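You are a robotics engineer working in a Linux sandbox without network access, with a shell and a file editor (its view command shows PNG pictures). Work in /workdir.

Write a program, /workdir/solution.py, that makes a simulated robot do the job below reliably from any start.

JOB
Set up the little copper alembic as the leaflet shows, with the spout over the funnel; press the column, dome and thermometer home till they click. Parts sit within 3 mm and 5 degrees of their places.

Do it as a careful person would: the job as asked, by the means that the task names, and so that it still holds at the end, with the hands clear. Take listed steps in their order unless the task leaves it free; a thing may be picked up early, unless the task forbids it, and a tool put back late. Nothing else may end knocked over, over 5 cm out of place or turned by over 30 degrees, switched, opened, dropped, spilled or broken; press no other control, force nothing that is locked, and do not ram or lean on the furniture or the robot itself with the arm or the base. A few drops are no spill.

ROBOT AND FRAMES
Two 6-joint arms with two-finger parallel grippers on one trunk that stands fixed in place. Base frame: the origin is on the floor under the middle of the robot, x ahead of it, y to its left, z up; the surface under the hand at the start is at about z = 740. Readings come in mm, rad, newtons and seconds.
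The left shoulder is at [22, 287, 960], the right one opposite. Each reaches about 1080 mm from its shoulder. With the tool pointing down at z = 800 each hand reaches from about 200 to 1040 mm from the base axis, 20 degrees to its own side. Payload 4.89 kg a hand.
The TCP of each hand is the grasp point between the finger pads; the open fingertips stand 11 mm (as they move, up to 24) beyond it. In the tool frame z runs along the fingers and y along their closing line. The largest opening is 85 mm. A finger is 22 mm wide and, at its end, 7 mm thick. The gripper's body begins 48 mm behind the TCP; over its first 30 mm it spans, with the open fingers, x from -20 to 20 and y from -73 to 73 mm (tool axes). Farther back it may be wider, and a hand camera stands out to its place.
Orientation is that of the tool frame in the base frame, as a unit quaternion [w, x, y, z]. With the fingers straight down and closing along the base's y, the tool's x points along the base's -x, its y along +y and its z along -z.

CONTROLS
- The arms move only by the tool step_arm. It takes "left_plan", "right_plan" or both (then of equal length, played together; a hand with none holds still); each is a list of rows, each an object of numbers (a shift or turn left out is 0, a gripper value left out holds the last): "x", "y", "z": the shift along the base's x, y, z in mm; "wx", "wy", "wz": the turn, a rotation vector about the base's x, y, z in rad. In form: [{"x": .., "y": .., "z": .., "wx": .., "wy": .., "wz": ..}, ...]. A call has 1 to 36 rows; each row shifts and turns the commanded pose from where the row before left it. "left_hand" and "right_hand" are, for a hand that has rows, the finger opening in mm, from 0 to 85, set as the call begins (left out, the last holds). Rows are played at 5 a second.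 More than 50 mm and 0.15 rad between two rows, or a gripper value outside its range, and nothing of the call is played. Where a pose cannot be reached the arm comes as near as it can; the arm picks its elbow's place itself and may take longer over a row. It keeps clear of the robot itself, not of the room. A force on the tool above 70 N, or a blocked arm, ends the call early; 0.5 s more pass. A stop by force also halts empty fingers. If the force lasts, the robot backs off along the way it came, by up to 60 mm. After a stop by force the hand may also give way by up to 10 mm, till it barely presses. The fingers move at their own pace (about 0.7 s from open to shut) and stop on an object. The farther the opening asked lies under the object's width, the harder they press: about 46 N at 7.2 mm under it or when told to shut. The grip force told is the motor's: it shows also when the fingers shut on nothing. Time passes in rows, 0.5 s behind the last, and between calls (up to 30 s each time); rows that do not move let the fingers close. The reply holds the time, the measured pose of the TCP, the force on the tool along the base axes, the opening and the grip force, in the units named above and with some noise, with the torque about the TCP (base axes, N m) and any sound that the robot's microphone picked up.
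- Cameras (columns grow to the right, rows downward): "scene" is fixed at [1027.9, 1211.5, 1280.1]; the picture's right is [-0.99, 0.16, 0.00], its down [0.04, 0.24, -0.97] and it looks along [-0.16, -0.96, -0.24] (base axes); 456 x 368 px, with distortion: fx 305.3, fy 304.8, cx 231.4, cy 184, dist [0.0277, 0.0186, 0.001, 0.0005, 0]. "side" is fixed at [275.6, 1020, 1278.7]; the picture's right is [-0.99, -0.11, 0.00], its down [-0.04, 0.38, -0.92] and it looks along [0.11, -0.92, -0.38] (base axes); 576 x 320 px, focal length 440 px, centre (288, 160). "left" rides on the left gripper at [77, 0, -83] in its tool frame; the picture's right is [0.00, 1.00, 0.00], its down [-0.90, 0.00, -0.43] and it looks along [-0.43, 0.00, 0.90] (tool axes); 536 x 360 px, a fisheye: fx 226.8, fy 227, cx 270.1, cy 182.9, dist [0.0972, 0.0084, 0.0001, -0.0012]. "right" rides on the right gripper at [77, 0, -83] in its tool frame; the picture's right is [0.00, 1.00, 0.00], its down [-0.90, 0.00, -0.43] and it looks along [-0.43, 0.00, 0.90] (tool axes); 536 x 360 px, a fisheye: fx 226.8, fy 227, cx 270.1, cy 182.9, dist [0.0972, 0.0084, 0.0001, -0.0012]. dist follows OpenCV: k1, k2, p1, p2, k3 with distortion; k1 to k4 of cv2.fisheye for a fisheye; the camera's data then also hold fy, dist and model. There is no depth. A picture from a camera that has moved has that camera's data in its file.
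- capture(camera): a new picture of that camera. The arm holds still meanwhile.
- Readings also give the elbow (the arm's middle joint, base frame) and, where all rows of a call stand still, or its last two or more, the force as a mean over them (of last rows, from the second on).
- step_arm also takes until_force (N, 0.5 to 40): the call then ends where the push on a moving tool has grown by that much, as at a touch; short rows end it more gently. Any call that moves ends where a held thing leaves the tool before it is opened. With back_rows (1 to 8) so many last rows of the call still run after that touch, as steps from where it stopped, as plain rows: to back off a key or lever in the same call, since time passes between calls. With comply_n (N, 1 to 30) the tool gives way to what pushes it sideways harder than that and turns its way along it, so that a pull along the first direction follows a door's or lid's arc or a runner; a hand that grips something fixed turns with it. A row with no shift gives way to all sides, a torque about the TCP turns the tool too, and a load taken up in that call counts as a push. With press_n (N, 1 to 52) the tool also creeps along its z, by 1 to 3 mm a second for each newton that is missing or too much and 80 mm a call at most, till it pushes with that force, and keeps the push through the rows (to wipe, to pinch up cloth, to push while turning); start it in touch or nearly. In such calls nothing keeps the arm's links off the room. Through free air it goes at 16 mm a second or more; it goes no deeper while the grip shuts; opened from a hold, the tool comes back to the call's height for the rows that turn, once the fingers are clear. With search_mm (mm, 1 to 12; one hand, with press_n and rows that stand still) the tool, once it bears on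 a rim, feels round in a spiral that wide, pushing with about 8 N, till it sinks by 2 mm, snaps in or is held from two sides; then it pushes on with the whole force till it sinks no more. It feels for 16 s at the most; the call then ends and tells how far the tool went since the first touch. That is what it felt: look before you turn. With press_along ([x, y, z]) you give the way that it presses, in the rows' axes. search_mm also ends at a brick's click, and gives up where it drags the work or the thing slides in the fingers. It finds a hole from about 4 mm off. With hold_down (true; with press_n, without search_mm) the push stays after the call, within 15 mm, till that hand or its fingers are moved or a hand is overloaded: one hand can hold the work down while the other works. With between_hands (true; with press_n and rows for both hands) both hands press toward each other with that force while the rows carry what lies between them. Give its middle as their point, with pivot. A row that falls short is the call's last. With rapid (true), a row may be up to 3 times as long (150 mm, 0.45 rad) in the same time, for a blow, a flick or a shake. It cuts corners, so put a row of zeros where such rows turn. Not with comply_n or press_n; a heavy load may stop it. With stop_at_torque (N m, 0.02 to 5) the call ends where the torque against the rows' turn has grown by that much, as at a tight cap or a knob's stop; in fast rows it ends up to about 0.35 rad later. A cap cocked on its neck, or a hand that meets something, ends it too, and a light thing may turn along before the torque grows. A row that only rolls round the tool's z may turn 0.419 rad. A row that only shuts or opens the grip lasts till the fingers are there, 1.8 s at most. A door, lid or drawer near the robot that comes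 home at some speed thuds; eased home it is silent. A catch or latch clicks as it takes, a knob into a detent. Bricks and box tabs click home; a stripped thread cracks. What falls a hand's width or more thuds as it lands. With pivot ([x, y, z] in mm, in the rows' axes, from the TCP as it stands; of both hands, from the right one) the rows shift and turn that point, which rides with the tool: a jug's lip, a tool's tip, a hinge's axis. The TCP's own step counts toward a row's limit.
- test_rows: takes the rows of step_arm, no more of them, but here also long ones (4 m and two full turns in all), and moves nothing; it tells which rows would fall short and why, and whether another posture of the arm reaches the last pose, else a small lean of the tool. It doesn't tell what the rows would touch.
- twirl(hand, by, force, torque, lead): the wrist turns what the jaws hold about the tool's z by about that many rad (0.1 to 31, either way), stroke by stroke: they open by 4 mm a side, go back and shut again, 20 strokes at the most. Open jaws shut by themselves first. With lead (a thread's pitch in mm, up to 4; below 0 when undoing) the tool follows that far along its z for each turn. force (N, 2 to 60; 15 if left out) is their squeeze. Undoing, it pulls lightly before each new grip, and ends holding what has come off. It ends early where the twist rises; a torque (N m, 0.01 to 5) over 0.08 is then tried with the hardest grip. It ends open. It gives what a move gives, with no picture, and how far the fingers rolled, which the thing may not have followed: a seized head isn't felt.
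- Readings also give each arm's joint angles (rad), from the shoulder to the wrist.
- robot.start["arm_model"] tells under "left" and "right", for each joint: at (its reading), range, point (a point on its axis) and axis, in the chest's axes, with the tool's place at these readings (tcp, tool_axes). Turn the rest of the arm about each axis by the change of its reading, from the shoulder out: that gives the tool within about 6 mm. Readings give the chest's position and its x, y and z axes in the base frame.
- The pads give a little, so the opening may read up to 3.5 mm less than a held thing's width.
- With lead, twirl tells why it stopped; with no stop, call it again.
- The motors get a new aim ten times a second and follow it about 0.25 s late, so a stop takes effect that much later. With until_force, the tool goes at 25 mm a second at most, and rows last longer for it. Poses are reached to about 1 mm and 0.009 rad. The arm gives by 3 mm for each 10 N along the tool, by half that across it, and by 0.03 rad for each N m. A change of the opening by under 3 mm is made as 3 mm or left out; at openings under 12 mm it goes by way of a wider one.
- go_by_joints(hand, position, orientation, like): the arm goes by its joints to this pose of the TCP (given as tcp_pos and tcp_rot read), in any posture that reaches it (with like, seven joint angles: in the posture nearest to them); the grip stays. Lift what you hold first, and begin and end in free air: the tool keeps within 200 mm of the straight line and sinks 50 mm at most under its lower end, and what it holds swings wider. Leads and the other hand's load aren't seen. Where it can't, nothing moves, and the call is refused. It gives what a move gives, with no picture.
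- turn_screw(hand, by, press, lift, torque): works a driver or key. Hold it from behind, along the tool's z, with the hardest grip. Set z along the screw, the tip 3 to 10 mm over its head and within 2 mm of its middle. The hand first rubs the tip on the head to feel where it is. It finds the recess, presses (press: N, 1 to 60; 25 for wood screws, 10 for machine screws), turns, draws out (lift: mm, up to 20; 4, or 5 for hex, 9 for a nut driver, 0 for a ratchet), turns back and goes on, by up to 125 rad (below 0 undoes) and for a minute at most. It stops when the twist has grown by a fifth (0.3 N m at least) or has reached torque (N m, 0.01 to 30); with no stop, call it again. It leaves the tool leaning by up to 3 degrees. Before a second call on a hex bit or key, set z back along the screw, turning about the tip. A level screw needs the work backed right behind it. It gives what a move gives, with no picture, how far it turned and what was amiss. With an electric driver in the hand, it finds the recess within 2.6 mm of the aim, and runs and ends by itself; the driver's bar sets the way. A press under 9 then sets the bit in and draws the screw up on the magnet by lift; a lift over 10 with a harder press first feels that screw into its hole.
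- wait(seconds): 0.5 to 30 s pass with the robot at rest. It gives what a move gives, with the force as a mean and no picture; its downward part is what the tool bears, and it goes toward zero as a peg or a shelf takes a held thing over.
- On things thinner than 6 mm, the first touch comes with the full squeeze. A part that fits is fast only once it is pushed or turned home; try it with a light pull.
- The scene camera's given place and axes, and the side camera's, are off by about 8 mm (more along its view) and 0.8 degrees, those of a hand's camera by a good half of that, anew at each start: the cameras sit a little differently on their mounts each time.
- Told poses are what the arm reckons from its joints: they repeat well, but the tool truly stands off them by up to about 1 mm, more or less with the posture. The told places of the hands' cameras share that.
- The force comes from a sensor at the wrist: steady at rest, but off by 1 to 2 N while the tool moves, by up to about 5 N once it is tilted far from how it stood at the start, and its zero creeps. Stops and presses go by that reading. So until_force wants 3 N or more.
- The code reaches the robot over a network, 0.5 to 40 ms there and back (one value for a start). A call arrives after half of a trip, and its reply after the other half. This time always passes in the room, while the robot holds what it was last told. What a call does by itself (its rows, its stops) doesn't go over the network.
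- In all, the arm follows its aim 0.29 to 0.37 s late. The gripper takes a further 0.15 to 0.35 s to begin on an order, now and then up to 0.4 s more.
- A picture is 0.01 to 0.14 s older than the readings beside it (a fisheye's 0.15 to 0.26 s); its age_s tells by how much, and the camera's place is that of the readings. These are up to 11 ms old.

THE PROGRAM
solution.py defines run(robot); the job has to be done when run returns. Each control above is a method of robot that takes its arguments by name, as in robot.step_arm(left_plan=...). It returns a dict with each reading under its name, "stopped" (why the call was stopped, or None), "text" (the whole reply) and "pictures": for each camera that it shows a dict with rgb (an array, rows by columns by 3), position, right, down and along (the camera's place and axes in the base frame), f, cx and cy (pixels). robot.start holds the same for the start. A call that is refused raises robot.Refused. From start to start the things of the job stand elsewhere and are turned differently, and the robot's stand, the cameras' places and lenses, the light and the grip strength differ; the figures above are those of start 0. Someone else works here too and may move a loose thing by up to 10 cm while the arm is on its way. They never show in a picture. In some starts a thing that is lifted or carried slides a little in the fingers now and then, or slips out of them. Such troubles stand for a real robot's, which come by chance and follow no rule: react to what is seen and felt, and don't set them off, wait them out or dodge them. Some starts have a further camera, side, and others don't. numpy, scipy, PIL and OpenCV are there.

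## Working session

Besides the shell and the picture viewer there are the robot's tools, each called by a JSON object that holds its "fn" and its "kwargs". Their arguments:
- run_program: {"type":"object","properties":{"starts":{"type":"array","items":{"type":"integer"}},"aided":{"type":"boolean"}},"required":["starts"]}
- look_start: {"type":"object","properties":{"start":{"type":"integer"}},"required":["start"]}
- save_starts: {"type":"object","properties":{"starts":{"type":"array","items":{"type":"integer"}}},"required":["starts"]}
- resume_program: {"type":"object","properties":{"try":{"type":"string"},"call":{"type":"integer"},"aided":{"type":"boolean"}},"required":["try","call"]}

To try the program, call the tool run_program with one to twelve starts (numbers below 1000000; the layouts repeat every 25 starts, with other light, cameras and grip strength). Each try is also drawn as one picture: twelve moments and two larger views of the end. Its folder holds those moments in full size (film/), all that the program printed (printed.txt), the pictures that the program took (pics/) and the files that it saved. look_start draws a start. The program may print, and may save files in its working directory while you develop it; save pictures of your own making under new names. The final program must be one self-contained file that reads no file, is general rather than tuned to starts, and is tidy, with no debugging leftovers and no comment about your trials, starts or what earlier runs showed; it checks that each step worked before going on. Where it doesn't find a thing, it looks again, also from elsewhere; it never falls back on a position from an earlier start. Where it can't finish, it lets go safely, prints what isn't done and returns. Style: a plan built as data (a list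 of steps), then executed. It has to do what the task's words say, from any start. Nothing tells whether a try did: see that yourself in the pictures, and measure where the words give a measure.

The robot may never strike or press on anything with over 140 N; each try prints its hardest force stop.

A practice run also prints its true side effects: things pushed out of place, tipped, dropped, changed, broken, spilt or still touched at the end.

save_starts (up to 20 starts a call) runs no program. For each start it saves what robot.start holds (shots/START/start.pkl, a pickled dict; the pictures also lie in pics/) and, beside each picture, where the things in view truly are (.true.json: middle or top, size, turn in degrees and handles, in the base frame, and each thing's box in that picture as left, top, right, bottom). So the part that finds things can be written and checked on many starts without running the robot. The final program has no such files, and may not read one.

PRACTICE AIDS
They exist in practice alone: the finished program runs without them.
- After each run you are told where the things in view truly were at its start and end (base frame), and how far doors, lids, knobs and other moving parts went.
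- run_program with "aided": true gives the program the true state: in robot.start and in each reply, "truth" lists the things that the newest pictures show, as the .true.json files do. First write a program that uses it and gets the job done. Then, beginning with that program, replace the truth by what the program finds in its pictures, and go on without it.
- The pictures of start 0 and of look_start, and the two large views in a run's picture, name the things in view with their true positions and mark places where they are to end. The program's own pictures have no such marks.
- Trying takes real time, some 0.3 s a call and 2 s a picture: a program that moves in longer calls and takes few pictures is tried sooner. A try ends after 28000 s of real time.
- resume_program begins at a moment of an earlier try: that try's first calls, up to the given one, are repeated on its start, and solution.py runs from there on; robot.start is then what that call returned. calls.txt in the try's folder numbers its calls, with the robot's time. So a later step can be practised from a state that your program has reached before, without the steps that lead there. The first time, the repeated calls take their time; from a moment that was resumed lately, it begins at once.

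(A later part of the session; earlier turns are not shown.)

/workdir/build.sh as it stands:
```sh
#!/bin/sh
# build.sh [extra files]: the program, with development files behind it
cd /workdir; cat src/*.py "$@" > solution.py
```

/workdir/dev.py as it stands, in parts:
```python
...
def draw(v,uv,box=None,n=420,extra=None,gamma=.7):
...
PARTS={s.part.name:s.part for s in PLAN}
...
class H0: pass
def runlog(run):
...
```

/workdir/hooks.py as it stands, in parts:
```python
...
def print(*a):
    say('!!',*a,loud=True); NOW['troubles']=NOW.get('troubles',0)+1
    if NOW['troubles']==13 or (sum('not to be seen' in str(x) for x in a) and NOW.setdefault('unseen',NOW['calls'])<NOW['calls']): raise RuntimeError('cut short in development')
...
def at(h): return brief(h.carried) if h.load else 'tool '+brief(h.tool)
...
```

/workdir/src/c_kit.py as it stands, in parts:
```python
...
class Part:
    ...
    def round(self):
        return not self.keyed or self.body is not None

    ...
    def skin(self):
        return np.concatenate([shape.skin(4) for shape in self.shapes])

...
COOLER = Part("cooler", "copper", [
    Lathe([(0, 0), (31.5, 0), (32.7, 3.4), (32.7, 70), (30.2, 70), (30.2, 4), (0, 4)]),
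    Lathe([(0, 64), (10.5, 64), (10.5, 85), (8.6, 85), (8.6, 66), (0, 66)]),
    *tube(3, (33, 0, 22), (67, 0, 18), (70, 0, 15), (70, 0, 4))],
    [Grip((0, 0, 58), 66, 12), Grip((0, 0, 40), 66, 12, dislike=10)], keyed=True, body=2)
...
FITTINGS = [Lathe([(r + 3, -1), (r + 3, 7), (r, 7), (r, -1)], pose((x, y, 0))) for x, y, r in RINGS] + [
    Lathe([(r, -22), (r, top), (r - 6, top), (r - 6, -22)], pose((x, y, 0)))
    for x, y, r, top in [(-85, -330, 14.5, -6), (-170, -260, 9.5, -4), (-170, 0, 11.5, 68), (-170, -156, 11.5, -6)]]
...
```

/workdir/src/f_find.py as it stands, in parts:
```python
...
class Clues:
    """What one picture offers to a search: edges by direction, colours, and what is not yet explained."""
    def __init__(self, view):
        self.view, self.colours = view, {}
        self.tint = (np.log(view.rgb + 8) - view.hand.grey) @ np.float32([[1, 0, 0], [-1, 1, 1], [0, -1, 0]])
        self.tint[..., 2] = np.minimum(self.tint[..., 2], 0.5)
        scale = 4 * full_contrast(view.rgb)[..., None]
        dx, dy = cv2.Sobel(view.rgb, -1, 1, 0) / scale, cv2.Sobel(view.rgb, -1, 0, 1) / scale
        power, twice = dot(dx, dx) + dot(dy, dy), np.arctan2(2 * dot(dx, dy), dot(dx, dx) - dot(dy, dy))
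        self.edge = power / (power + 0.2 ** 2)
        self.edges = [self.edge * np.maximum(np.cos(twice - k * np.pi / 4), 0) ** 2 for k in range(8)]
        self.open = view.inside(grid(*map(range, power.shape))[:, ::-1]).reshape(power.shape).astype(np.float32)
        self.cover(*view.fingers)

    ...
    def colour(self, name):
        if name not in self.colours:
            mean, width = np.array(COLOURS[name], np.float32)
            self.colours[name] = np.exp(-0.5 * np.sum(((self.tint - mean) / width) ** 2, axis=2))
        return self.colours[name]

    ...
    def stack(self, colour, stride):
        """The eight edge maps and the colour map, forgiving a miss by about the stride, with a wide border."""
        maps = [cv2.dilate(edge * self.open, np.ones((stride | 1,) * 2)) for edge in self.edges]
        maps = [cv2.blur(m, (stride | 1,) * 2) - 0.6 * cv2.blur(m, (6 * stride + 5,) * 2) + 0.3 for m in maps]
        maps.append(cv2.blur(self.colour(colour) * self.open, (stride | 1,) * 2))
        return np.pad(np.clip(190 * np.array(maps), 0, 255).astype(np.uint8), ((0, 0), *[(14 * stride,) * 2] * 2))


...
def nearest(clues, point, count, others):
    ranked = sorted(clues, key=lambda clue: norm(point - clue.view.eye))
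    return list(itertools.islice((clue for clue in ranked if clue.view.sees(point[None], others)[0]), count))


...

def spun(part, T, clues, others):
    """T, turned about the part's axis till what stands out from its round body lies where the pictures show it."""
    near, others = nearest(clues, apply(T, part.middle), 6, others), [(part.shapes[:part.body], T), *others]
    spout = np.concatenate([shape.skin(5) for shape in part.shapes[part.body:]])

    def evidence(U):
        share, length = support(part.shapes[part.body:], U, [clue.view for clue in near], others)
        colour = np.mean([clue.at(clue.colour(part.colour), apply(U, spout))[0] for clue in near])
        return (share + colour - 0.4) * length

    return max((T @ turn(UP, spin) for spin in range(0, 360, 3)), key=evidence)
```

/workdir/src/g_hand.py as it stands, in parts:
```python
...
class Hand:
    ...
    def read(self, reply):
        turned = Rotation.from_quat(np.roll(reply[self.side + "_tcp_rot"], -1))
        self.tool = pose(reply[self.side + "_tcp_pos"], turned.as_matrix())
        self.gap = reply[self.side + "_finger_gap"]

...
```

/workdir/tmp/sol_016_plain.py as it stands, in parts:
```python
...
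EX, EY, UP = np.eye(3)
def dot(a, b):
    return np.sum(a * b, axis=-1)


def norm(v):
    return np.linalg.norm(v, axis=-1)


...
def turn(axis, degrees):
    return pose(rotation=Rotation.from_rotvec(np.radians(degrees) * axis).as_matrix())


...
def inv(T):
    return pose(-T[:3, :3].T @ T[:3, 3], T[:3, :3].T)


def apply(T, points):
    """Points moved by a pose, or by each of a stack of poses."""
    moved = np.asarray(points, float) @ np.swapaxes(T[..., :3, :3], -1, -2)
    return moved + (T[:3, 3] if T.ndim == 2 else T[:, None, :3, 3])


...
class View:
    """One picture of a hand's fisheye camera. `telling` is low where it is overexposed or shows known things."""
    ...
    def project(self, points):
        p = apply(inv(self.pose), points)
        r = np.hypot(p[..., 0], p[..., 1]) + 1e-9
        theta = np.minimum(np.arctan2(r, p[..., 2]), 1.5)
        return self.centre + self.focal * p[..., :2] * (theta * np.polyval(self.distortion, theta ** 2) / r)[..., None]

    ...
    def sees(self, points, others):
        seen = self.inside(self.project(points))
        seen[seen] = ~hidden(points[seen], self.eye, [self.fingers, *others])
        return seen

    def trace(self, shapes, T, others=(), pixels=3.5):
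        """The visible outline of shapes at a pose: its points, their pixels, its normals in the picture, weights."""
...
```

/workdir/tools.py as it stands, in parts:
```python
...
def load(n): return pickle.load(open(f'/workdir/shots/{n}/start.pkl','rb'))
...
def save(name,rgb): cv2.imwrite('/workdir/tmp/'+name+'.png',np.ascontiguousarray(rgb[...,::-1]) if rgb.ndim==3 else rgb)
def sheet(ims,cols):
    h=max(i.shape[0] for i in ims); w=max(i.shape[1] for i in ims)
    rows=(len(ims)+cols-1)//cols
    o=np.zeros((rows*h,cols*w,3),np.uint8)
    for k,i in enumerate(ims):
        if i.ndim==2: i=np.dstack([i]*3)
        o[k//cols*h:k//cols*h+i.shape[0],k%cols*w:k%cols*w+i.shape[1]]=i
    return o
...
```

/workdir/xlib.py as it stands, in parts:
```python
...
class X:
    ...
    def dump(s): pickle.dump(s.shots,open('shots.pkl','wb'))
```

{"fn": "run_program", "kwargs": {"starts": [240,241,242,243,244,245,246,247,235,231], "aided": true}}

```text
start 240: the program ran to its end; ended at 1700 s after 540 calls; force stops 0; side effects: none; picture: runs/017_start240/film.png
truly, at the start (base frame, mm): spirit burner middle [595.0, 255.0, 771.0], turned -90.0 degrees; iron trivet middle [391.0, 480.0, 777.0], turned 78.0 degrees; still pot middle [563.0, 411.0, 795.0], turned -130.0 degrees; herb sieve middle [382.0, 131.0, 769.0], turned 76.0 degrees; cooler stand middle [555.0, -232.0, 803.0], turned 79.0 degrees; coil cooler middle [587.0, -381.0, 787.0], turned -91.0 degrees; little flask middle [418.0, -199.0, 781.0], turned -89.0 degrees; little funnel middle [461.0, -321.0, 768.0], turned 18.0 degrees; swan neck middle [355.0, -28.0, 819.0], turned -90.0 degrees; still column middle [485.0, 265.0, 776.0], turned -90.0 degrees; onion dome middle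 [365.0, 257.0, 793.0], turned -90.0 degrees; still thermometer middle [307.0, -281.0, 764.0], turned -104.0 degrees; stone slab middle [525.0, 50.0, 764.0], turned -90.0 degrees; alembic leaflet middle [803.0, -197.0, 873.0], turned -100.0 degrees; alembic work board middle [470.0, 50.0, 790.0], turned -90.0 degrees; little blue t-shirt middle [786.0, 433.0, 775.0], its own corners (two of the hem, then the upper outer ends) [[711.0, 434.0, 742.0], [777.0, 440.0, 741.0], [839.0, 341.0, 741.0], [728.0, 515.0, 741.0]], the middle of its top edge [876.0, 410.0, 742.0], 21% lying open
truly, at the end (base frame, mm): spirit burner middle [540.0, 119.0, 793.0], turned -90.0 degrees; iron trivet middle [541.0, 119.0, 803.0], turned 78.0 degrees; still pot middle [540.0, 119.0, 872.0], turned -145.0 degrees; herb sieve middle [540.0, 119.0, 914.0], turned -15.0 degrees; cooler stand middle [555.0, -35.0, 825.0], turned 19.0 degrees; coil cooler middle [534.0, -36.0, 914.0], turned -89.0 degrees; little flask middle [485.0, -35.0, 803.0], turned -72.0 degrees; little funnel middle [485.0, -34.0, 838.0], turned 48.0 degrees; swan neck middle [547.0, 42.0, 1010.0], turned -84.0 degrees; still column middle [540.0, 119.0, 931.0], turned -136.0 degrees; onion dome middle [540.0, 119.0, 988.0], turned -105.0 degrees; still thermometer middle [539.0, 119.0, 1079.0], turned 137.0 degrees
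[231 761s cpu182] !! While setting the column: the column slipped out of the fingers
[540 1700s cpu252] !! The alembic is set up.
[540 1700s cpu252] end

start 241: the simulator could not run this start; take another

start 242: the simulator could not run this start; take another

start 243: the program ran to its end; ended at 1510 s after 518 calls; force stops 0; side effects: none; picture: runs/017_start243/film.png
truly, at the start (base frame, mm): spirit burner middle [515.0, 205.0, 771.0], turned -120.0 degrees; iron trivet middle [280.0, 400.0, 778.0], turned 51.0 degrees; still pot middle [506.0, 419.0, 792.0], turned 165.0 degrees; herb sieve middle [254.0, 108.0, 769.0], turned 89.0 degrees; cooler stand middle [529.0, -298.0, 803.0], turned -91.0 degrees; coil cooler middle [483.0, -414.0, 792.0], turned -41.0 degrees; little flask middle [425.0, -220.0, 781.0], turned -90.0 degrees; little funnel middle [365.0, -246.0, 768.0], turned 165.0 degrees; swan neck middle [305.0, -78.0, 819.0], turned -90.0 degrees; still column middle [435.0, 215.0, 776.0], turned -90.0 degrees; onion dome middle [315.0, 207.0, 793.0], turned -90.0 degrees; still thermometer middle [272.0, -240.0, 764.0], turned 101.0 degrees; stone slab middle [475.0, 0.0, 764.0], turned -90.0 degrees; alembic leaflet middle [746.0, -233.0, 873.0], turned -81.0 degrees; little blue t-shirt middle [736.0, 383.0, 775.0], its own corners (two of the hem, then the upper outer ends) [[661.0, 384.0, 742.0], [727.0, 390.0, 741.0], [789.0, 291.0, 741.0], [678.0, 465.0, 741.0]], the middle of its top edge [826.0, 360.0, 742.0], 21% lying open; alembic work board middle [420.0, 0.0, 790.0], turned -90.0 degrees
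truly, at the end (base frame, mm): spirit burner middle [490.0, 70.0, 793.0], turned -105.0 degrees; iron trivet middle [489.0, 70.0, 803.0], turned 155.0 degrees; still pot middle [490.0, 70.0, 872.0], turned 90.0 degrees; herb sieve middle [491.0, 70.0, 914.0], turned 29.0 degrees; cooler stand middle [505.0, -85.0, 825.0], turned -30.0 degrees; coil cooler middle [485.0, -84.0, 914.0], turned -91.0 degrees; little flask middle [435.0, -85.0, 803.0], turned -74.0 degrees; little funnel middle [436.0, -85.0, 838.0], turned -178.0 degrees; swan neck middle [497.0, -7.0, 1010.0], turned -84.0 degrees; still column middle [490.0, 70.0, 931.0], turned -135.0 degrees; onion dome middle [490.0, 70.0, 988.0], turned -109.0 degrees; still thermometer middle [490.0, 70.0, 1079.0], turned -15.0 degrees
[225 665s cpu145] !! While setting the dome: the dome slipped out of the fingers
[400 1163s cpu185] !! While setting the cooler: the cooler sits 0.7 mm and 4 degrees off its place
[518 1510s cpu213] !! The alembic is set up.
[518 1510s cpu213] end

start 244: the simulator could not run this start; take another

start 245: the simulator could not run this start; take another

start 246: the program ran to its end; ended at 1546 s after 506 calls; force stops 0; side effects: none; picture: runs/017_start246/film.png
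truly, at the start (base frame, mm): spirit burner middle [787.0, 213.0, 761.0], turned 160.0 degrees; iron trivet middle [475.0, 417.0, 781.0], turned -113.0 degrees; still pot middle [713.0, 392.0, 795.0], turned -100.0 degrees; herb sieve middle [420.0, 146.0, 769.0], turned 2.0 degrees; cooler stand middle [692.0, -201.0, 803.0], turned 119.0 degrees; coil cooler middle [674.0, -345.0, 792.0], turned -35.0 degrees; little flask middle [413.0, -294.0, 781.0], turned -103.0 degrees; little funnel middle [568.0, -217.0, 768.0], turned -98.0 degrees; swan neck middle [455.0, -28.0, 819.0], turned -90.0 degrees; still column middle [585.0, 265.0, 776.0], turned -90.0 degrees; onion dome middle [465.0, 257.0, 793.0], turned -90.0 degrees; still thermometer middle [449.0, -150.0, 764.0], turned 132.0 degrees; stone slab middle [625.0, 50.0, 764.0], turned -90.0 degrees; alembic work board middle [570.0, 50.0, 790.0], turned -90.0 degrees; alembic leaflet middle [870.0, -89.0, 873.0], turned -92.0 degrees; little blue t-shirt middle [886.0, 433.0, 775.0], its own corners (two of the hem, then the upper outer ends) [[811.0, 434.0, 742.0], [877.0, 440.0, 741.0], [939.0, 341.0, 741.0], [828.0, 515.0, 741.0]], the middle of its top edge [976.0, 410.0, 742.0], 21% lying open
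truly, at the end (base frame, mm): spirit burner middle [640.0, 119.0, 793.0], turned 158.0 degrees; iron trivet middle [641.0, 120.0, 803.0], turned -96.0 degrees; still pot middle [640.0, 120.0, 872.0], turned -98.0 degrees; herb sieve middle [639.0, 121.0, 914.0], turned 65.0 degrees; cooler stand middle [655.0, -35.0, 825.0], turned 120.0 degrees; coil cooler middle [635.0, -35.0, 914.0], turned -90.0 degrees; little flask middle [585.0, -35.0, 803.0], turned -72.0 degrees; little funnel middle [586.0, -35.0, 838.0], turned -96.0 degrees; swan neck middle [648.0, 42.0, 1010.0], turned -85.0 degrees; still column middle [640.0, 120.0, 931.0], turned -103.0 degrees; onion dome middle [640.0, 120.0, 988.0], turned -110.0 degrees; still thermometer middle [641.0, 120.0, 1079.0], turned 160.0 degrees
[188 575s cpu144] !! While setting the column: the column slipped out of the fingers
[392 1175s cpu197] !! While setting the cooler: the cooler sits 0.5 mm and 45 degrees off its place
[506 1546s cpu235] !! The alembic is set up.
[506 1546s cpu235] end

start 247: the simulator could not run this start; take another

start 235: the program ran to its end; ended at 1557 s after 517 calls; force stops 0; side effects: none; picture: runs/017_start235/film.png
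truly, at the start (base frame, mm): spirit burner middle [613.0, 178.0, 766.0], turned -40.0 degrees; iron trivet middle [327.0, 384.0, 781.0], turned 141.0 degrees; still pot middle [532.0, 348.0, 795.0], turned -22.0 degrees; herb sieve middle [263.0, 61.0, 769.0], turned 176.0 degrees; cooler stand middle [551.0, -234.0, 803.0], turned -3.0 degrees; coil cooler middle [512.0, -417.0, 790.0], turned 138.0 degrees; little flask middle [325.0, -226.0, 781.0], turned 88.0 degrees; little funnel middle [323.0, -394.0, 768.0], turned 21.0 degrees; swan neck middle [305.0, -78.0, 819.0], turned -90.0 degrees; still column middle [435.0, 215.0, 776.0], turned -90.0 degrees; onion dome middle [315.0, 207.0, 793.0], turned -90.0 degrees; still thermometer middle [239.0, -268.0, 754.0], turned 180.0 degrees; alembic leaflet middle [731.0, -246.0, 873.0], turned -83.0 degrees; little blue t-shirt middle [736.0, 383.0, 775.0], its own corners (two of the hem, then the upper outer ends) [[661.0, 384.0, 742.0], [727.0, 390.0, 741.0], [789.0, 291.0, 741.0], [678.0, 465.0, 741.0]], the middle of its top edge [826.0, 360.0, 742.0], 21% lying open; stone slab middle [475.0, 0.0, 764.0], turned -90.0 degrees; alembic work board middle [420.0, 0.0, 790.0], turned -90.0 degrees
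truly, at the end (base frame, mm): spirit burner middle [490.0, 69.0, 793.0], turned -28.0 degrees; iron trivet middle [490.0, 70.0, 803.0], turned -144.0 degrees; still pot middle [490.0, 69.0, 872.0], turned -86.0 degrees; herb sieve middle [489.0, 68.0, 914.0], turned 176.0 degrees; cooler stand middle [505.0, -85.0, 825.0], turned 58.0 degrees; coil cooler middle [485.0, -85.0, 914.0], turned -90.0 degrees; little flask middle [435.0, -84.0, 803.0], turned 103.0 degrees; little funnel middle [435.0, -84.0, 838.0], turned 14.0 degrees; swan neck middle [497.0, -8.0, 1010.0], turned -84.0 degrees; still column middle [490.0, 69.0, 931.0], turned -105.0 degrees; onion dome middle [490.0, 69.0, 988.0], turned -106.0 degrees; still thermometer middle [490.0, 70.0, 1079.0], turned 60.0 degrees
[328 984s cpu181] !! While setting the funnel: the funnel slipped out of the fingers
[517 1557s cpu232] !! The alembic is set up.
[517 1557s cpu232] end

start 231: the simulator could not run this start; take another
```

```bash
cd /workdir; ls -d runs/017*; df -h /workdir | tail -1; du -sh runs; for r in 246 243; do grep "cooler" runs/017_start$r/log.txt | grep -v "gone?\|forget" | cut -c1-150 | sed 's/cpu[0-9]*//'; done; grep -A12 "fetched cooler" runs/017_start246/log.txt | head -9 | cut -c1-150
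```

```text
runs/017_start231
runs/017_start235
runs/017_start240
runs/017_start241
runs/017_start242
runs/017_start243
runs/017_start244
runs/017_start245
runs/017_start246
runs/017_start247
/dev/vda        252G  7.2G   75G   9% /
5.7G	runs
[41 144s ]  search cooler [  59.9 -377.8  -22.1] tilt 0.5 hd -0.1 57 [57, 57, 56, 56] ([674.0, -345.0, 792.0], 0)
[362 1086s ]  carry cooler right grip 0 10.8 lean 30.0 30.0
[367 1103s ]  measure cooler [  60.6 -378.   -21.9] tilt 0.3 hd -81.7 [65, 62] like 62 ([674.0, -345.0, 792.0], 0)
[367 1103s ]  carry cooler right grip 0 10.4 lean 30.0 30.0
[369 1109s ]  measure cooler [  60.6 -377.9  -21.9] tilt 0.2 hd -81.3 [66, 61, 68] like 53 ([674.0, -345.0, 792.0], 0)
[377 1139s ]  fetched cooler for [ 30. -85. 100.] tilt 0.0 hd 180.0
[392 1175s ]  measure cooler [ 29.6 -85.   99.6] tilt 0.2 hd 135.4 [59, 66, 67] like 65 ([640.0, -21.0, 914.0], 0)
[392 1175s ] !! While setting the cooler: the cooler sits 0.5 mm and 45 degrees off its place
[394 1184s ]  carry cooler right grip 0 0.4 lean 0.0 0.0
[399 1199s ]  measure cooler [ 28.9 -85.5  99.9] tilt 0.5 hd 135.0 [67, 59] like 64 ([640.0, -21.0, 914.0], 0)
[399 1199s ]  carry cooler right grip 0 0.4 lean 0.0 0.0
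[402 1211s ]  measure cooler [ 29.3 -85.3 100. ] tilt 0.2 hd 135.7 [67, 57, 67] like 64 ([640.0, -21.0, 914.0], 0)
[409 1232s ]  fetched cooler for [ 30. -85. 100.] tilt 0.0 hd 180.0
[423 1268s ]  measure cooler [ 30.4 -84.7  99.9] tilt 0.2 hd 178.9 [71, 69, 68] like 66 ([635.0, -34.0, 914.0], 0)
[495 1504s ]  measure cooler [ 30.2 -84.5  99.3] tilt 0.1 hd -179.4 [65, 70, 64] like 68 ([635.0, -35.0, 914.0], 0)
[43 136s ]  search cooler [  20.6 -397.5  -22.3] tilt 1.2 hd 0.0 60 [61, 61, 61, 60] ([483.0, -414.0, 792.0], 0)
[368 1074s ]  carry cooler right grip 0 5.4 lean 14.0 15.0
[373 1090s ]  measure cooler [  21.1 -397.5  -21.9] tilt 0.4 hd -131.0 [63, 61] like 55 ([483.0, -414.0, 792.0], 0)
[373 1090s ]  carry cooler right grip 0 5.5 lean 15.0 15.0
[376 1103s ]  measure cooler [  21.1 -397.5  -21.7] tilt 0.5 hd -130.9 [64, 60, 66] like 54 ([483.0, -414.0, 792.0], 0)
[384 1125s ]  fetched cooler for [ 30. -85. 100.] tilt 0.0 hd 180.0
[400 1163s ]  measure cooler [ 30.7 -85.1 100.1] tilt 0.4 hd 175.7 [55, 64, 62] like 62 ([485.0, -84.0, 914.0], 0)
[400 1163s ] !! While setting the cooler: the cooler sits 0.7 mm and 4 degrees off its place
[402 1171s ]  carry cooler right grip 0 0.2 lean 0.0 0.0
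[407 1186s ]  measure cooler [ 30.2 -85.4 100.8] tilt 0.3 hd 176.5 [62, 62] like 55 ([485.0, -84.0, 914.0], 0)
[407 1186s ]  carry cooler right grip 0 0.2 lean 0.0 0.0
[409 1191s ]  measure cooler [ 29.8 -85.4 100.5] tilt 0.4 hd 176.7 [60, 63, 64] like 56 ([485.0, -84.0, 914.0], 0)
[416 1209s ]  fetched cooler for [ 30. -85. 100.] tilt 0.0 hd 180.0
[431 1252s ]  measure cooler [ 30.5 -84.9 100.2] tilt 0.1 hd 177.7 [65, 62, 62] like 61 ([485.0, -84.0, 914.0], 0)
[508 1480s ]  measure cooler [ 30.4 -84.9  99.7] tilt 0.2 hd 178.8 [62, 61, 64] like 57 ([485.0, -84.0, 914.0], 0)
[377 1139s cpu194]  fetched cooler for [ 30. -85. 100.] tilt 0.0 hd 180.0
[378 1139s cpu195]   load 1 [ 1.   0.  -0.7  0.1 -0.2 -0. ] gap 66.0
[382 1150s cpu195]   touch True [ 29.9 -85.2 101.7] tilt 0.1 hd 180.0 [-1.3, 0.3, -3.3]
[383 1152s cpu195]   press 7 [ 30.2 -85.3 101.4] tilt 0.3 hd 179.9 [-2.5, -0.7, 5.4] 66.0
[392 1175s cpu197]  measure cooler [ 29.6 -85.   99.6] tilt 0.2 hd 135.4 [59, 66, 67] like 65 ([640.0, -21.0, 914.0], 0)
[392 1175s cpu197] !! While setting the cooler: the cooler sits 0.5 mm and 45 degrees off its place
[394 1184s cpu199]  carry cooler right grip 0 0.4 lean 0.0 0.0
[399 1199s cpu201]  measure cooler [ 28.9 -85.5  99.9] tilt 0.5 hd 135.0 [67, 59] like 64 ([640.0, -21.0, 914.0], 0)
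[399 1199s cpu202]  carry cooler right grip 0 0.4 lean 0.0 0.0
```

```bash
cd /workdir && ls -la runs/017_start241 runs/017_start231 | head -20; cat > tmp/k1.py <<'E'
exec(open('/workdir/dev.py').read())
V,L=runlog('017_start246'); W=[v for v in V if 362<v.e['call']<=372]; P=W[-1].e['places']; T=P['cooler']
others=[(FITTINGS[4:],L['slab'])]+[(PARTS[k].shapes,U) for k,U in P.items() if k!='cooler']
save('a',sheet([draw(v,v.trace(COOLER.shapes,T,others)[1],(*v.project(apply(T,COOLER.middle)),110),300) for v in W[:4]],4))
print(len(W),inv(L['slab'])@[v for v in V if '/do' in v.tag][0].e['places']['cooler'])
E
rm -f tmp/a.png; python tmp/k1.py
```

```text
runs/017_start231:
total 112
drwxr-xr-x  4 agent agent  4096 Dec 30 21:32 .
drwxr-xr-x 69 agent agent  4096 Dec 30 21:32 ..
drwxr-xr-x  2 agent agent  4096 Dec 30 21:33 .link
-rw-r--r--  1 agent agent   720 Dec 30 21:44 log.txt
drwxr-xr-x  2 agent agent  4096 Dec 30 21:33 pics
-rw-r--r--  1 agent agent     0 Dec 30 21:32 printed.txt
-rw-r--r--  1 agent agent 92464 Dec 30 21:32 solution.py

runs/017_start241:
total 112
drwxr-xr-x  4 agent agent  4096 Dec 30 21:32 .
drwxr-xr-x 69 agent agent  4096 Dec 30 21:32 ..
drwxr-xr-x  2 agent agent  4096 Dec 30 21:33 .link
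-rw-r--r--  1 agent agent   478 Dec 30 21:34 log.txt
drwxr-xr-x  2 agent agent  4096 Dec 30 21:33 pics
-rw-r--r--  1 agent agent     0 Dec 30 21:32 printed.txt
-rw-r--r--  1 agent agent 92464 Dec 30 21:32 solution.py
4 [[  -0.59    0.81    0.01   59.95]
 [  -0.81   -0.59   -0.   -377.84]
 [   0.     -0.01    1.    -21.74]
 [   0.      0.      0.      1.  ]]
```

```bash
cd /workdir && for r in 231 241 242 244 245 247; do echo $r; tail -2 runs/017_start$r/log.txt | cut -c1-140; ls -l --time-style=full-iso runs/017_start$r/log.txt | cut -c30-70; done; ls -l --time-style=full-iso runs/017_start2{35,40,43,46}/log.txt | cut -c30-100; free -m; cat /sys/fs/cgroup/memory.events 2>/dev/null; dmesg 2>/dev/null | tail -5
```

```text
231
[41 134s cpu73]  search cooler [  -1.8 -386.5  -22. ] tilt 0.4 hd 120.2 63 [63, 63, 63, 63] ([466.0, -467.0, 792.0], 0)
[41 134s cpu82]  search trivet [-129.3  369.   -22.5] tilt 0.2 hd 0.1 63 [63, 63, 63, 63] ([346.0, 269.0, 781.0], 0)
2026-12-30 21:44:36.966063574 +0000 runs/
241
[40 125s cpu21]  search dome [-195.4  222.1  -21.1] tilt 0.5 hd 0.1 66 [66, 66, 66, 66] ([280.0, 222.0, 793.0], 0)
[40 125s cpu27]  search column [-40.2 215.  -21.7] tilt 0.3 hd -0.2 67 [67, 67, 67, 67] ([435.0, 215.0, 776.0], 0)
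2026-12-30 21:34:52.650089815 +0000 runs/
242
[42 142s cpu57]  search pot [ 34.8 319.9 -21.8] tilt 0.2 hd 0.5 60 [60, 60, 60, 60] ([560.0, 370.0, 795.0], 0)
[42 142s cpu62]  search dome [-197.5  210.7  -21.4] tilt 0.2 hd 0.1 65 [65, 64, 64, 64] ([328.0, 261.0, 793.0], 0)
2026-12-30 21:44:25.854064073 +0000 runs/
244
[38 121s cpu25]  search column [-40.  214.9 -22.1] tilt 0.2 hd -0.2 66 [66, 66, 66, 65] ([435.0, 215.0, 776.0], 0)
[38 121s cpu31]  search cooler [ -18.  -424.8  -27.1] tilt 10.7 hd -119.9 65 [65, 65, 65, 64] ([473.0, -421.0, 789.0], 10)
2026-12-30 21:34:58.814089538 +0000 runs/
245
[42 147s cpu56]  search pot [  9.9 366.6 -22. ] tilt 0.0 hd -0.0 70 [70, 70, 70, 70] ([585.0, 416.0, 795.0], 0)
[42 147s cpu61]  search dome [-210.2  172.3  -21.7] tilt 0.1 hd 0.2 66 [66, 66, 66, 66] ([365.0, 222.0, 793.0], 0)
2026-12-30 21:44:57.378062657 +0000 runs/
247
[41 143s cpu58]  search pot [ 81.8 395.3 -21.6] tilt 0.1 hd 0.4 64 [64, 64, 64, 64] ([607.0, 445.0, 795.0], 0)
[41 143s cpu63]  search dome [-160.3  207.3  -21.8] tilt 0.2 hd 0.1 66 [66, 66, 66, 66] ([365.0, 257.0, 793.0], 0)
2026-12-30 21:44:34.750063673 +0000 runs/
1 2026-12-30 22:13:12.813986517 +0000 runs/017_start235/log.txt
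3 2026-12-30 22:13:56.741984544 +0000 runs/017_start240/log.txt
3 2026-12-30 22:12:26.285988606 +0000 runs/017_start243/log.txt
6 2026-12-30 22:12:56.473987251 +0000 runs/017_start246/log.txt
               total        used        free      shared  buff/cache   available
Mem:            3984         373        3093          13         753        3611
Swap:              0           0           0
```

View /workdir/tmp/a.png

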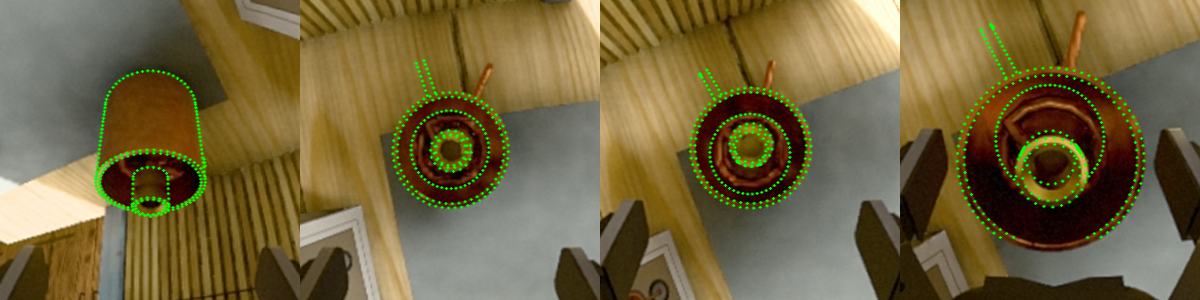

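```bash
cd /workdir && cat > tmp/k3.py <<'E'
"collects spout cases"
exec(open('/workdir/dev.py').read())
import itertools as it
cases=[]
for f in sorted(glob.glob('/workdir/runs/01[2457]*/log.pkl')):
    run=f.split('/')[-2]; V,L=runlog(run); slab=L['slab']
    groups=[[v for v in V if v.tag=='/survey']]+[list(g) for k,g in it.groupby(V,key=lambda v:v.tag) if k.endswith('inspect:cooler')]
    for W in groups:
        tr=[t for v in W for t in v.e['truth'] or [] if t['name']=='coil cooler']
        nxt=[v for v in V if v.e['call']>W[-1].e['call']]
        P=nxt[0].e['places'] if nxt else L['places']
        if not tr or 'cooler' not in P or tr[-1]['tilt']>25: continue
        T=P['cooler']; d=np.array(tr[-1]['centre'])-apply(T,(0,0,42.5))
        if not 15<norm(d[:2])<26: continue
        others={k:U for k,U in P.items() if k!='cooler'}
        W=[c for c in sorted(W,key=lambda v:norm(v.eye-T[:3,3]))[:8]]
        cases.append(dict(run=run,tag=W[0].tag,T=T,yaw=tr[-1]['yaw']-90,others=others,slab=slab,views=[dict(pic=v.pic,tool=v.tool,gap=v.e['gap'],hand=dict(v.hand.__dict__)) for v in W]))
pickle.dump(cases,open('/workdir/tmp/spouts.pkl','wb')); print(len(cases))
E
python tmp/k3.py; cat > tmp/k4.py <<'E'
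exec(open('/workdir/dev.py').read())
def spun2(part, T, clues, others, w):
    near, others = nearest(clues, apply(T, part.middle), 6, others), [(part.shapes[:part.body], T), *others]
    spout = np.concatenate([shape.skin(5) for shape in part.shapes[part.body:]])
    poses = np.array([T @ turn(UP, spin) for spin in range(0, 360, 2)])
    points=apply(poses,spout); ridge=0
    for clue in near:
        red=clue.at(clue.tint[...,0],points)[0]; seen=clue.view.sees(points.reshape(-1,3),others).reshape(red.shape)
        red=np.where(seen,red,np.nan)
        ridge=ridge+np.nansum(np.clip(red-np.fmax(np.roll(red,5,0),np.roll(red,-5,0)),-.2,.2),axis=1)/len(spout)
    return ridge,poses
bad=0; out=[]
for c in pickle.load(open('/workdir/tmp/spouts.pkl','rb')):
    W=[]
    for e in c['views']:
        h=H0(); h.__dict__.update(e['hand']); h.tool,h.gap=e['tool'],e['gap']; W.append(View(e['pic'],h))
    C=[Clues(v) for v in W]; others=[(FITTINGS[4:],c['slab'])]+[(PARTS[k].shapes,U) for k,U in c['others'].items()]
    err=lambda U:(np.degrees(np.arctan2(U[1,0],U[0,0]))-c['yaw']+180)%360-180
    r,poses=spun2(COOLER,c['T'],C,others,0); k=r.argmax(); far=abs((np.arange(180)-k+90)%180-90)>6
    out.append((c['run'][4:],c['tag'][:12],round(err(c['T'])),round(err(poses[k])),round(float(r[k]),3),round(float(r[far].max()),3)))
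print(len(out),'old bad',[o for o in out if abs(o[2])>5]); print('new bad',[o for o in out if abs(o[3])>5]); print('tight',[o for o in out if o[5]>.6*o[4]]); print(np.percentile([abs(o[3]) for o in out],[50,90]),np.percentile([abs(o[2]) for o in out],[50,90]))
E
python tmp/k4.py
```

```text
103
103 old bad [('start59', '/survey', -69, 0, 0.068, 0.015), ('start59', '/do:cooler/s', -59, -21, 0.036, 0.035), ('start126', '/do:cooler/f', 127, -1, 0.324, 0.061), ('start134', '/survey', -56, 1, 0.136, 0.076), ('start134', '/do:cooler/s', -66, 13, 0.026, 0.008), ('start246', '/do:cooler/f', 43, -1, 0.133, 0.012)]
new bad [('start59', '/do:cooler/s', -59, -21, 0.036, 0.035), ('start134', '/do:cooler/s', -66, 13, 0.026, 0.008)]
tight [('start59', '/do:cooler/s', -59, -21, 0.036, 0.035), ('start75', '/confirm:coo', 0, 0, 0.161, 0.115), ('start132', '/survey', 1, 1, 0.103, 0.091)]
[1. 1.] [1. 2.]
```

```bash
cd /workdir && python - <<'E'
def sub(p,*pairs):
    s=open(p).read()
    for old,new in pairs:
        assert s.count(old)==1,(p,old,s.count(old)); s=s.replace(old,new)
    open(p,'w').write(s)
s=open('src/f_find.py').read(); a=s.index("def spun(")
s=s[:a]+'''def spun(part, T, clues, others):
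    """T, turned about the part's axis till its spout lies where the pictures are redder than on both sides of it.
    Where they show no spout, it stays."""
    spins, covers = np.arange(-180, 180, 2), [(part.shapes[:part.body], T), *others]
    poses, evidence = np.array([T @ turn(UP, spin) for spin in spins]), 0.04 * (abs(spins) < 5)
    points = apply(poses, np.concatenate([shape.skin(5) for shape in part.shapes[part.body:]]))
    for clue in nearest(clues, apply(T, part.middle), 6, others):
        seen = clue.view.sees(points.reshape(-1, 3), covers).reshape(points.shape[:2])
        red = np.where(seen, clue.at(clue.tint[..., 0], points)[0], np.nan)
        ridge = red - np.fmax(np.roll(red, 5, axis=0), np.roll(red, -5, axis=0))
        evidence = evidence + np.nan_to_num(np.clip(ridge, -0.2, 0.2)).mean(axis=1)
    return poses[evidence.argmax()]
'''
open('src/f_find.py','w').write(s)
sub('src/f_find.py',
("""        power, twice = dot(dx, dx) + dot(dy, dy), np.arctan2(2 * dot(dx, dy), dot(dx, dx) - dot(dy, dy))
        self.edge = power / (power + 0.2 ** 2)
        self.edges = [self.edge * np.maximum(np.cos(twice - k * np.pi / 4), 0) ** 2 for k in range(8)]
""","""        power = dot(dx, dx) + dot(dy, dy)
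        self.edge, self.twice_angle = power / (power + 0.2 ** 2), np.arctan2(2 * dot(dx, dy), dot(dx, dx) - dot(dy, dy))
"""),
("""        maps = [cv2.dilate(edge * self.open, np.ones((stride | 1,) * 2)) for edge in self.edges]
""","""        maps = [self.edge * self.open * np.maximum(np.cos(self.twice_angle - k * np.pi / 4), 0) ** 2 for k in range(8)]
        maps = [cv2.dilate(m, np.ones((stride | 1,) * 2)) for m in maps]
"""),
("""            self.colours[name] = np.exp(-0.5 * np.sum(((self.tint - mean) / width) ** 2, axis=2))
""","""            self.colours = dict(list(self.colours.items())[-1:])
            self.colours[name] = np.exp(-0.5 * np.sum(((self.tint - mean) / width) ** 2, axis=2))
"""))
E
awk 'length>120' src/*.py; python tmp/m1.py 017_start246; sed -i 's/r,poses=spun2(COOLER,c\[.T.\],C,others,0)/U=spun(COOLER,c["T"],C,others); r,poses=spun2(COOLER,c["T"],C,others,0)/; s/round(err(poses\[k\]))/round(err(U))/' tmp/k4.py; echo; python tmp/k4.py | tail -3
```

```text
import (86, 86)
views 16 (153, 651)
pot 0.63 [83, 201] 143 10; dome 0.67 [84, 177] 143 9; column 0.69 [85, 173] 143 11; cooler 0.58 [86, 169] 143 12; trivet 0.65 [99, 183] 143 15; stand 0.67 [100, 219] 143 13; flask 0.7 [100, 161] 143 12; burner 0.72 [101, 192] 143 14; swan neck 0.62 [101, 107] 143 4; sieve 0.7 [102, 183] 143 17; funnel 0.64 [103, 192] 143 18; thermometer 0.66 [104, 188] 143 18; 
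new bad [('start59', '/do:cooler/s', -59, -21, 0.036, 0.035), ('start134', '/do:cooler/s', -66, -68, 0.026, 0.008)]
tight [('start59', '/do:cooler/s', -59, -21, 0.036, 0.035), ('start75', '/confirm:coo', 0, 0, 0.161, 0.115), ('start132', '/survey', 1, 1, 0.103, 0.091)]
[1. 1.] [1. 2.]
```

```bash
cd /workdir && awk 'length>120' src/*.py; ./build.sh hooks.py && python tmp/dry.py 012_start75 | tail -2; rm -rf runs/017_start2{31,41,42,44,45,47}
```

```text
[450 886s cpu63] !! The alembic is set up.
[450 886s cpu63] end
```

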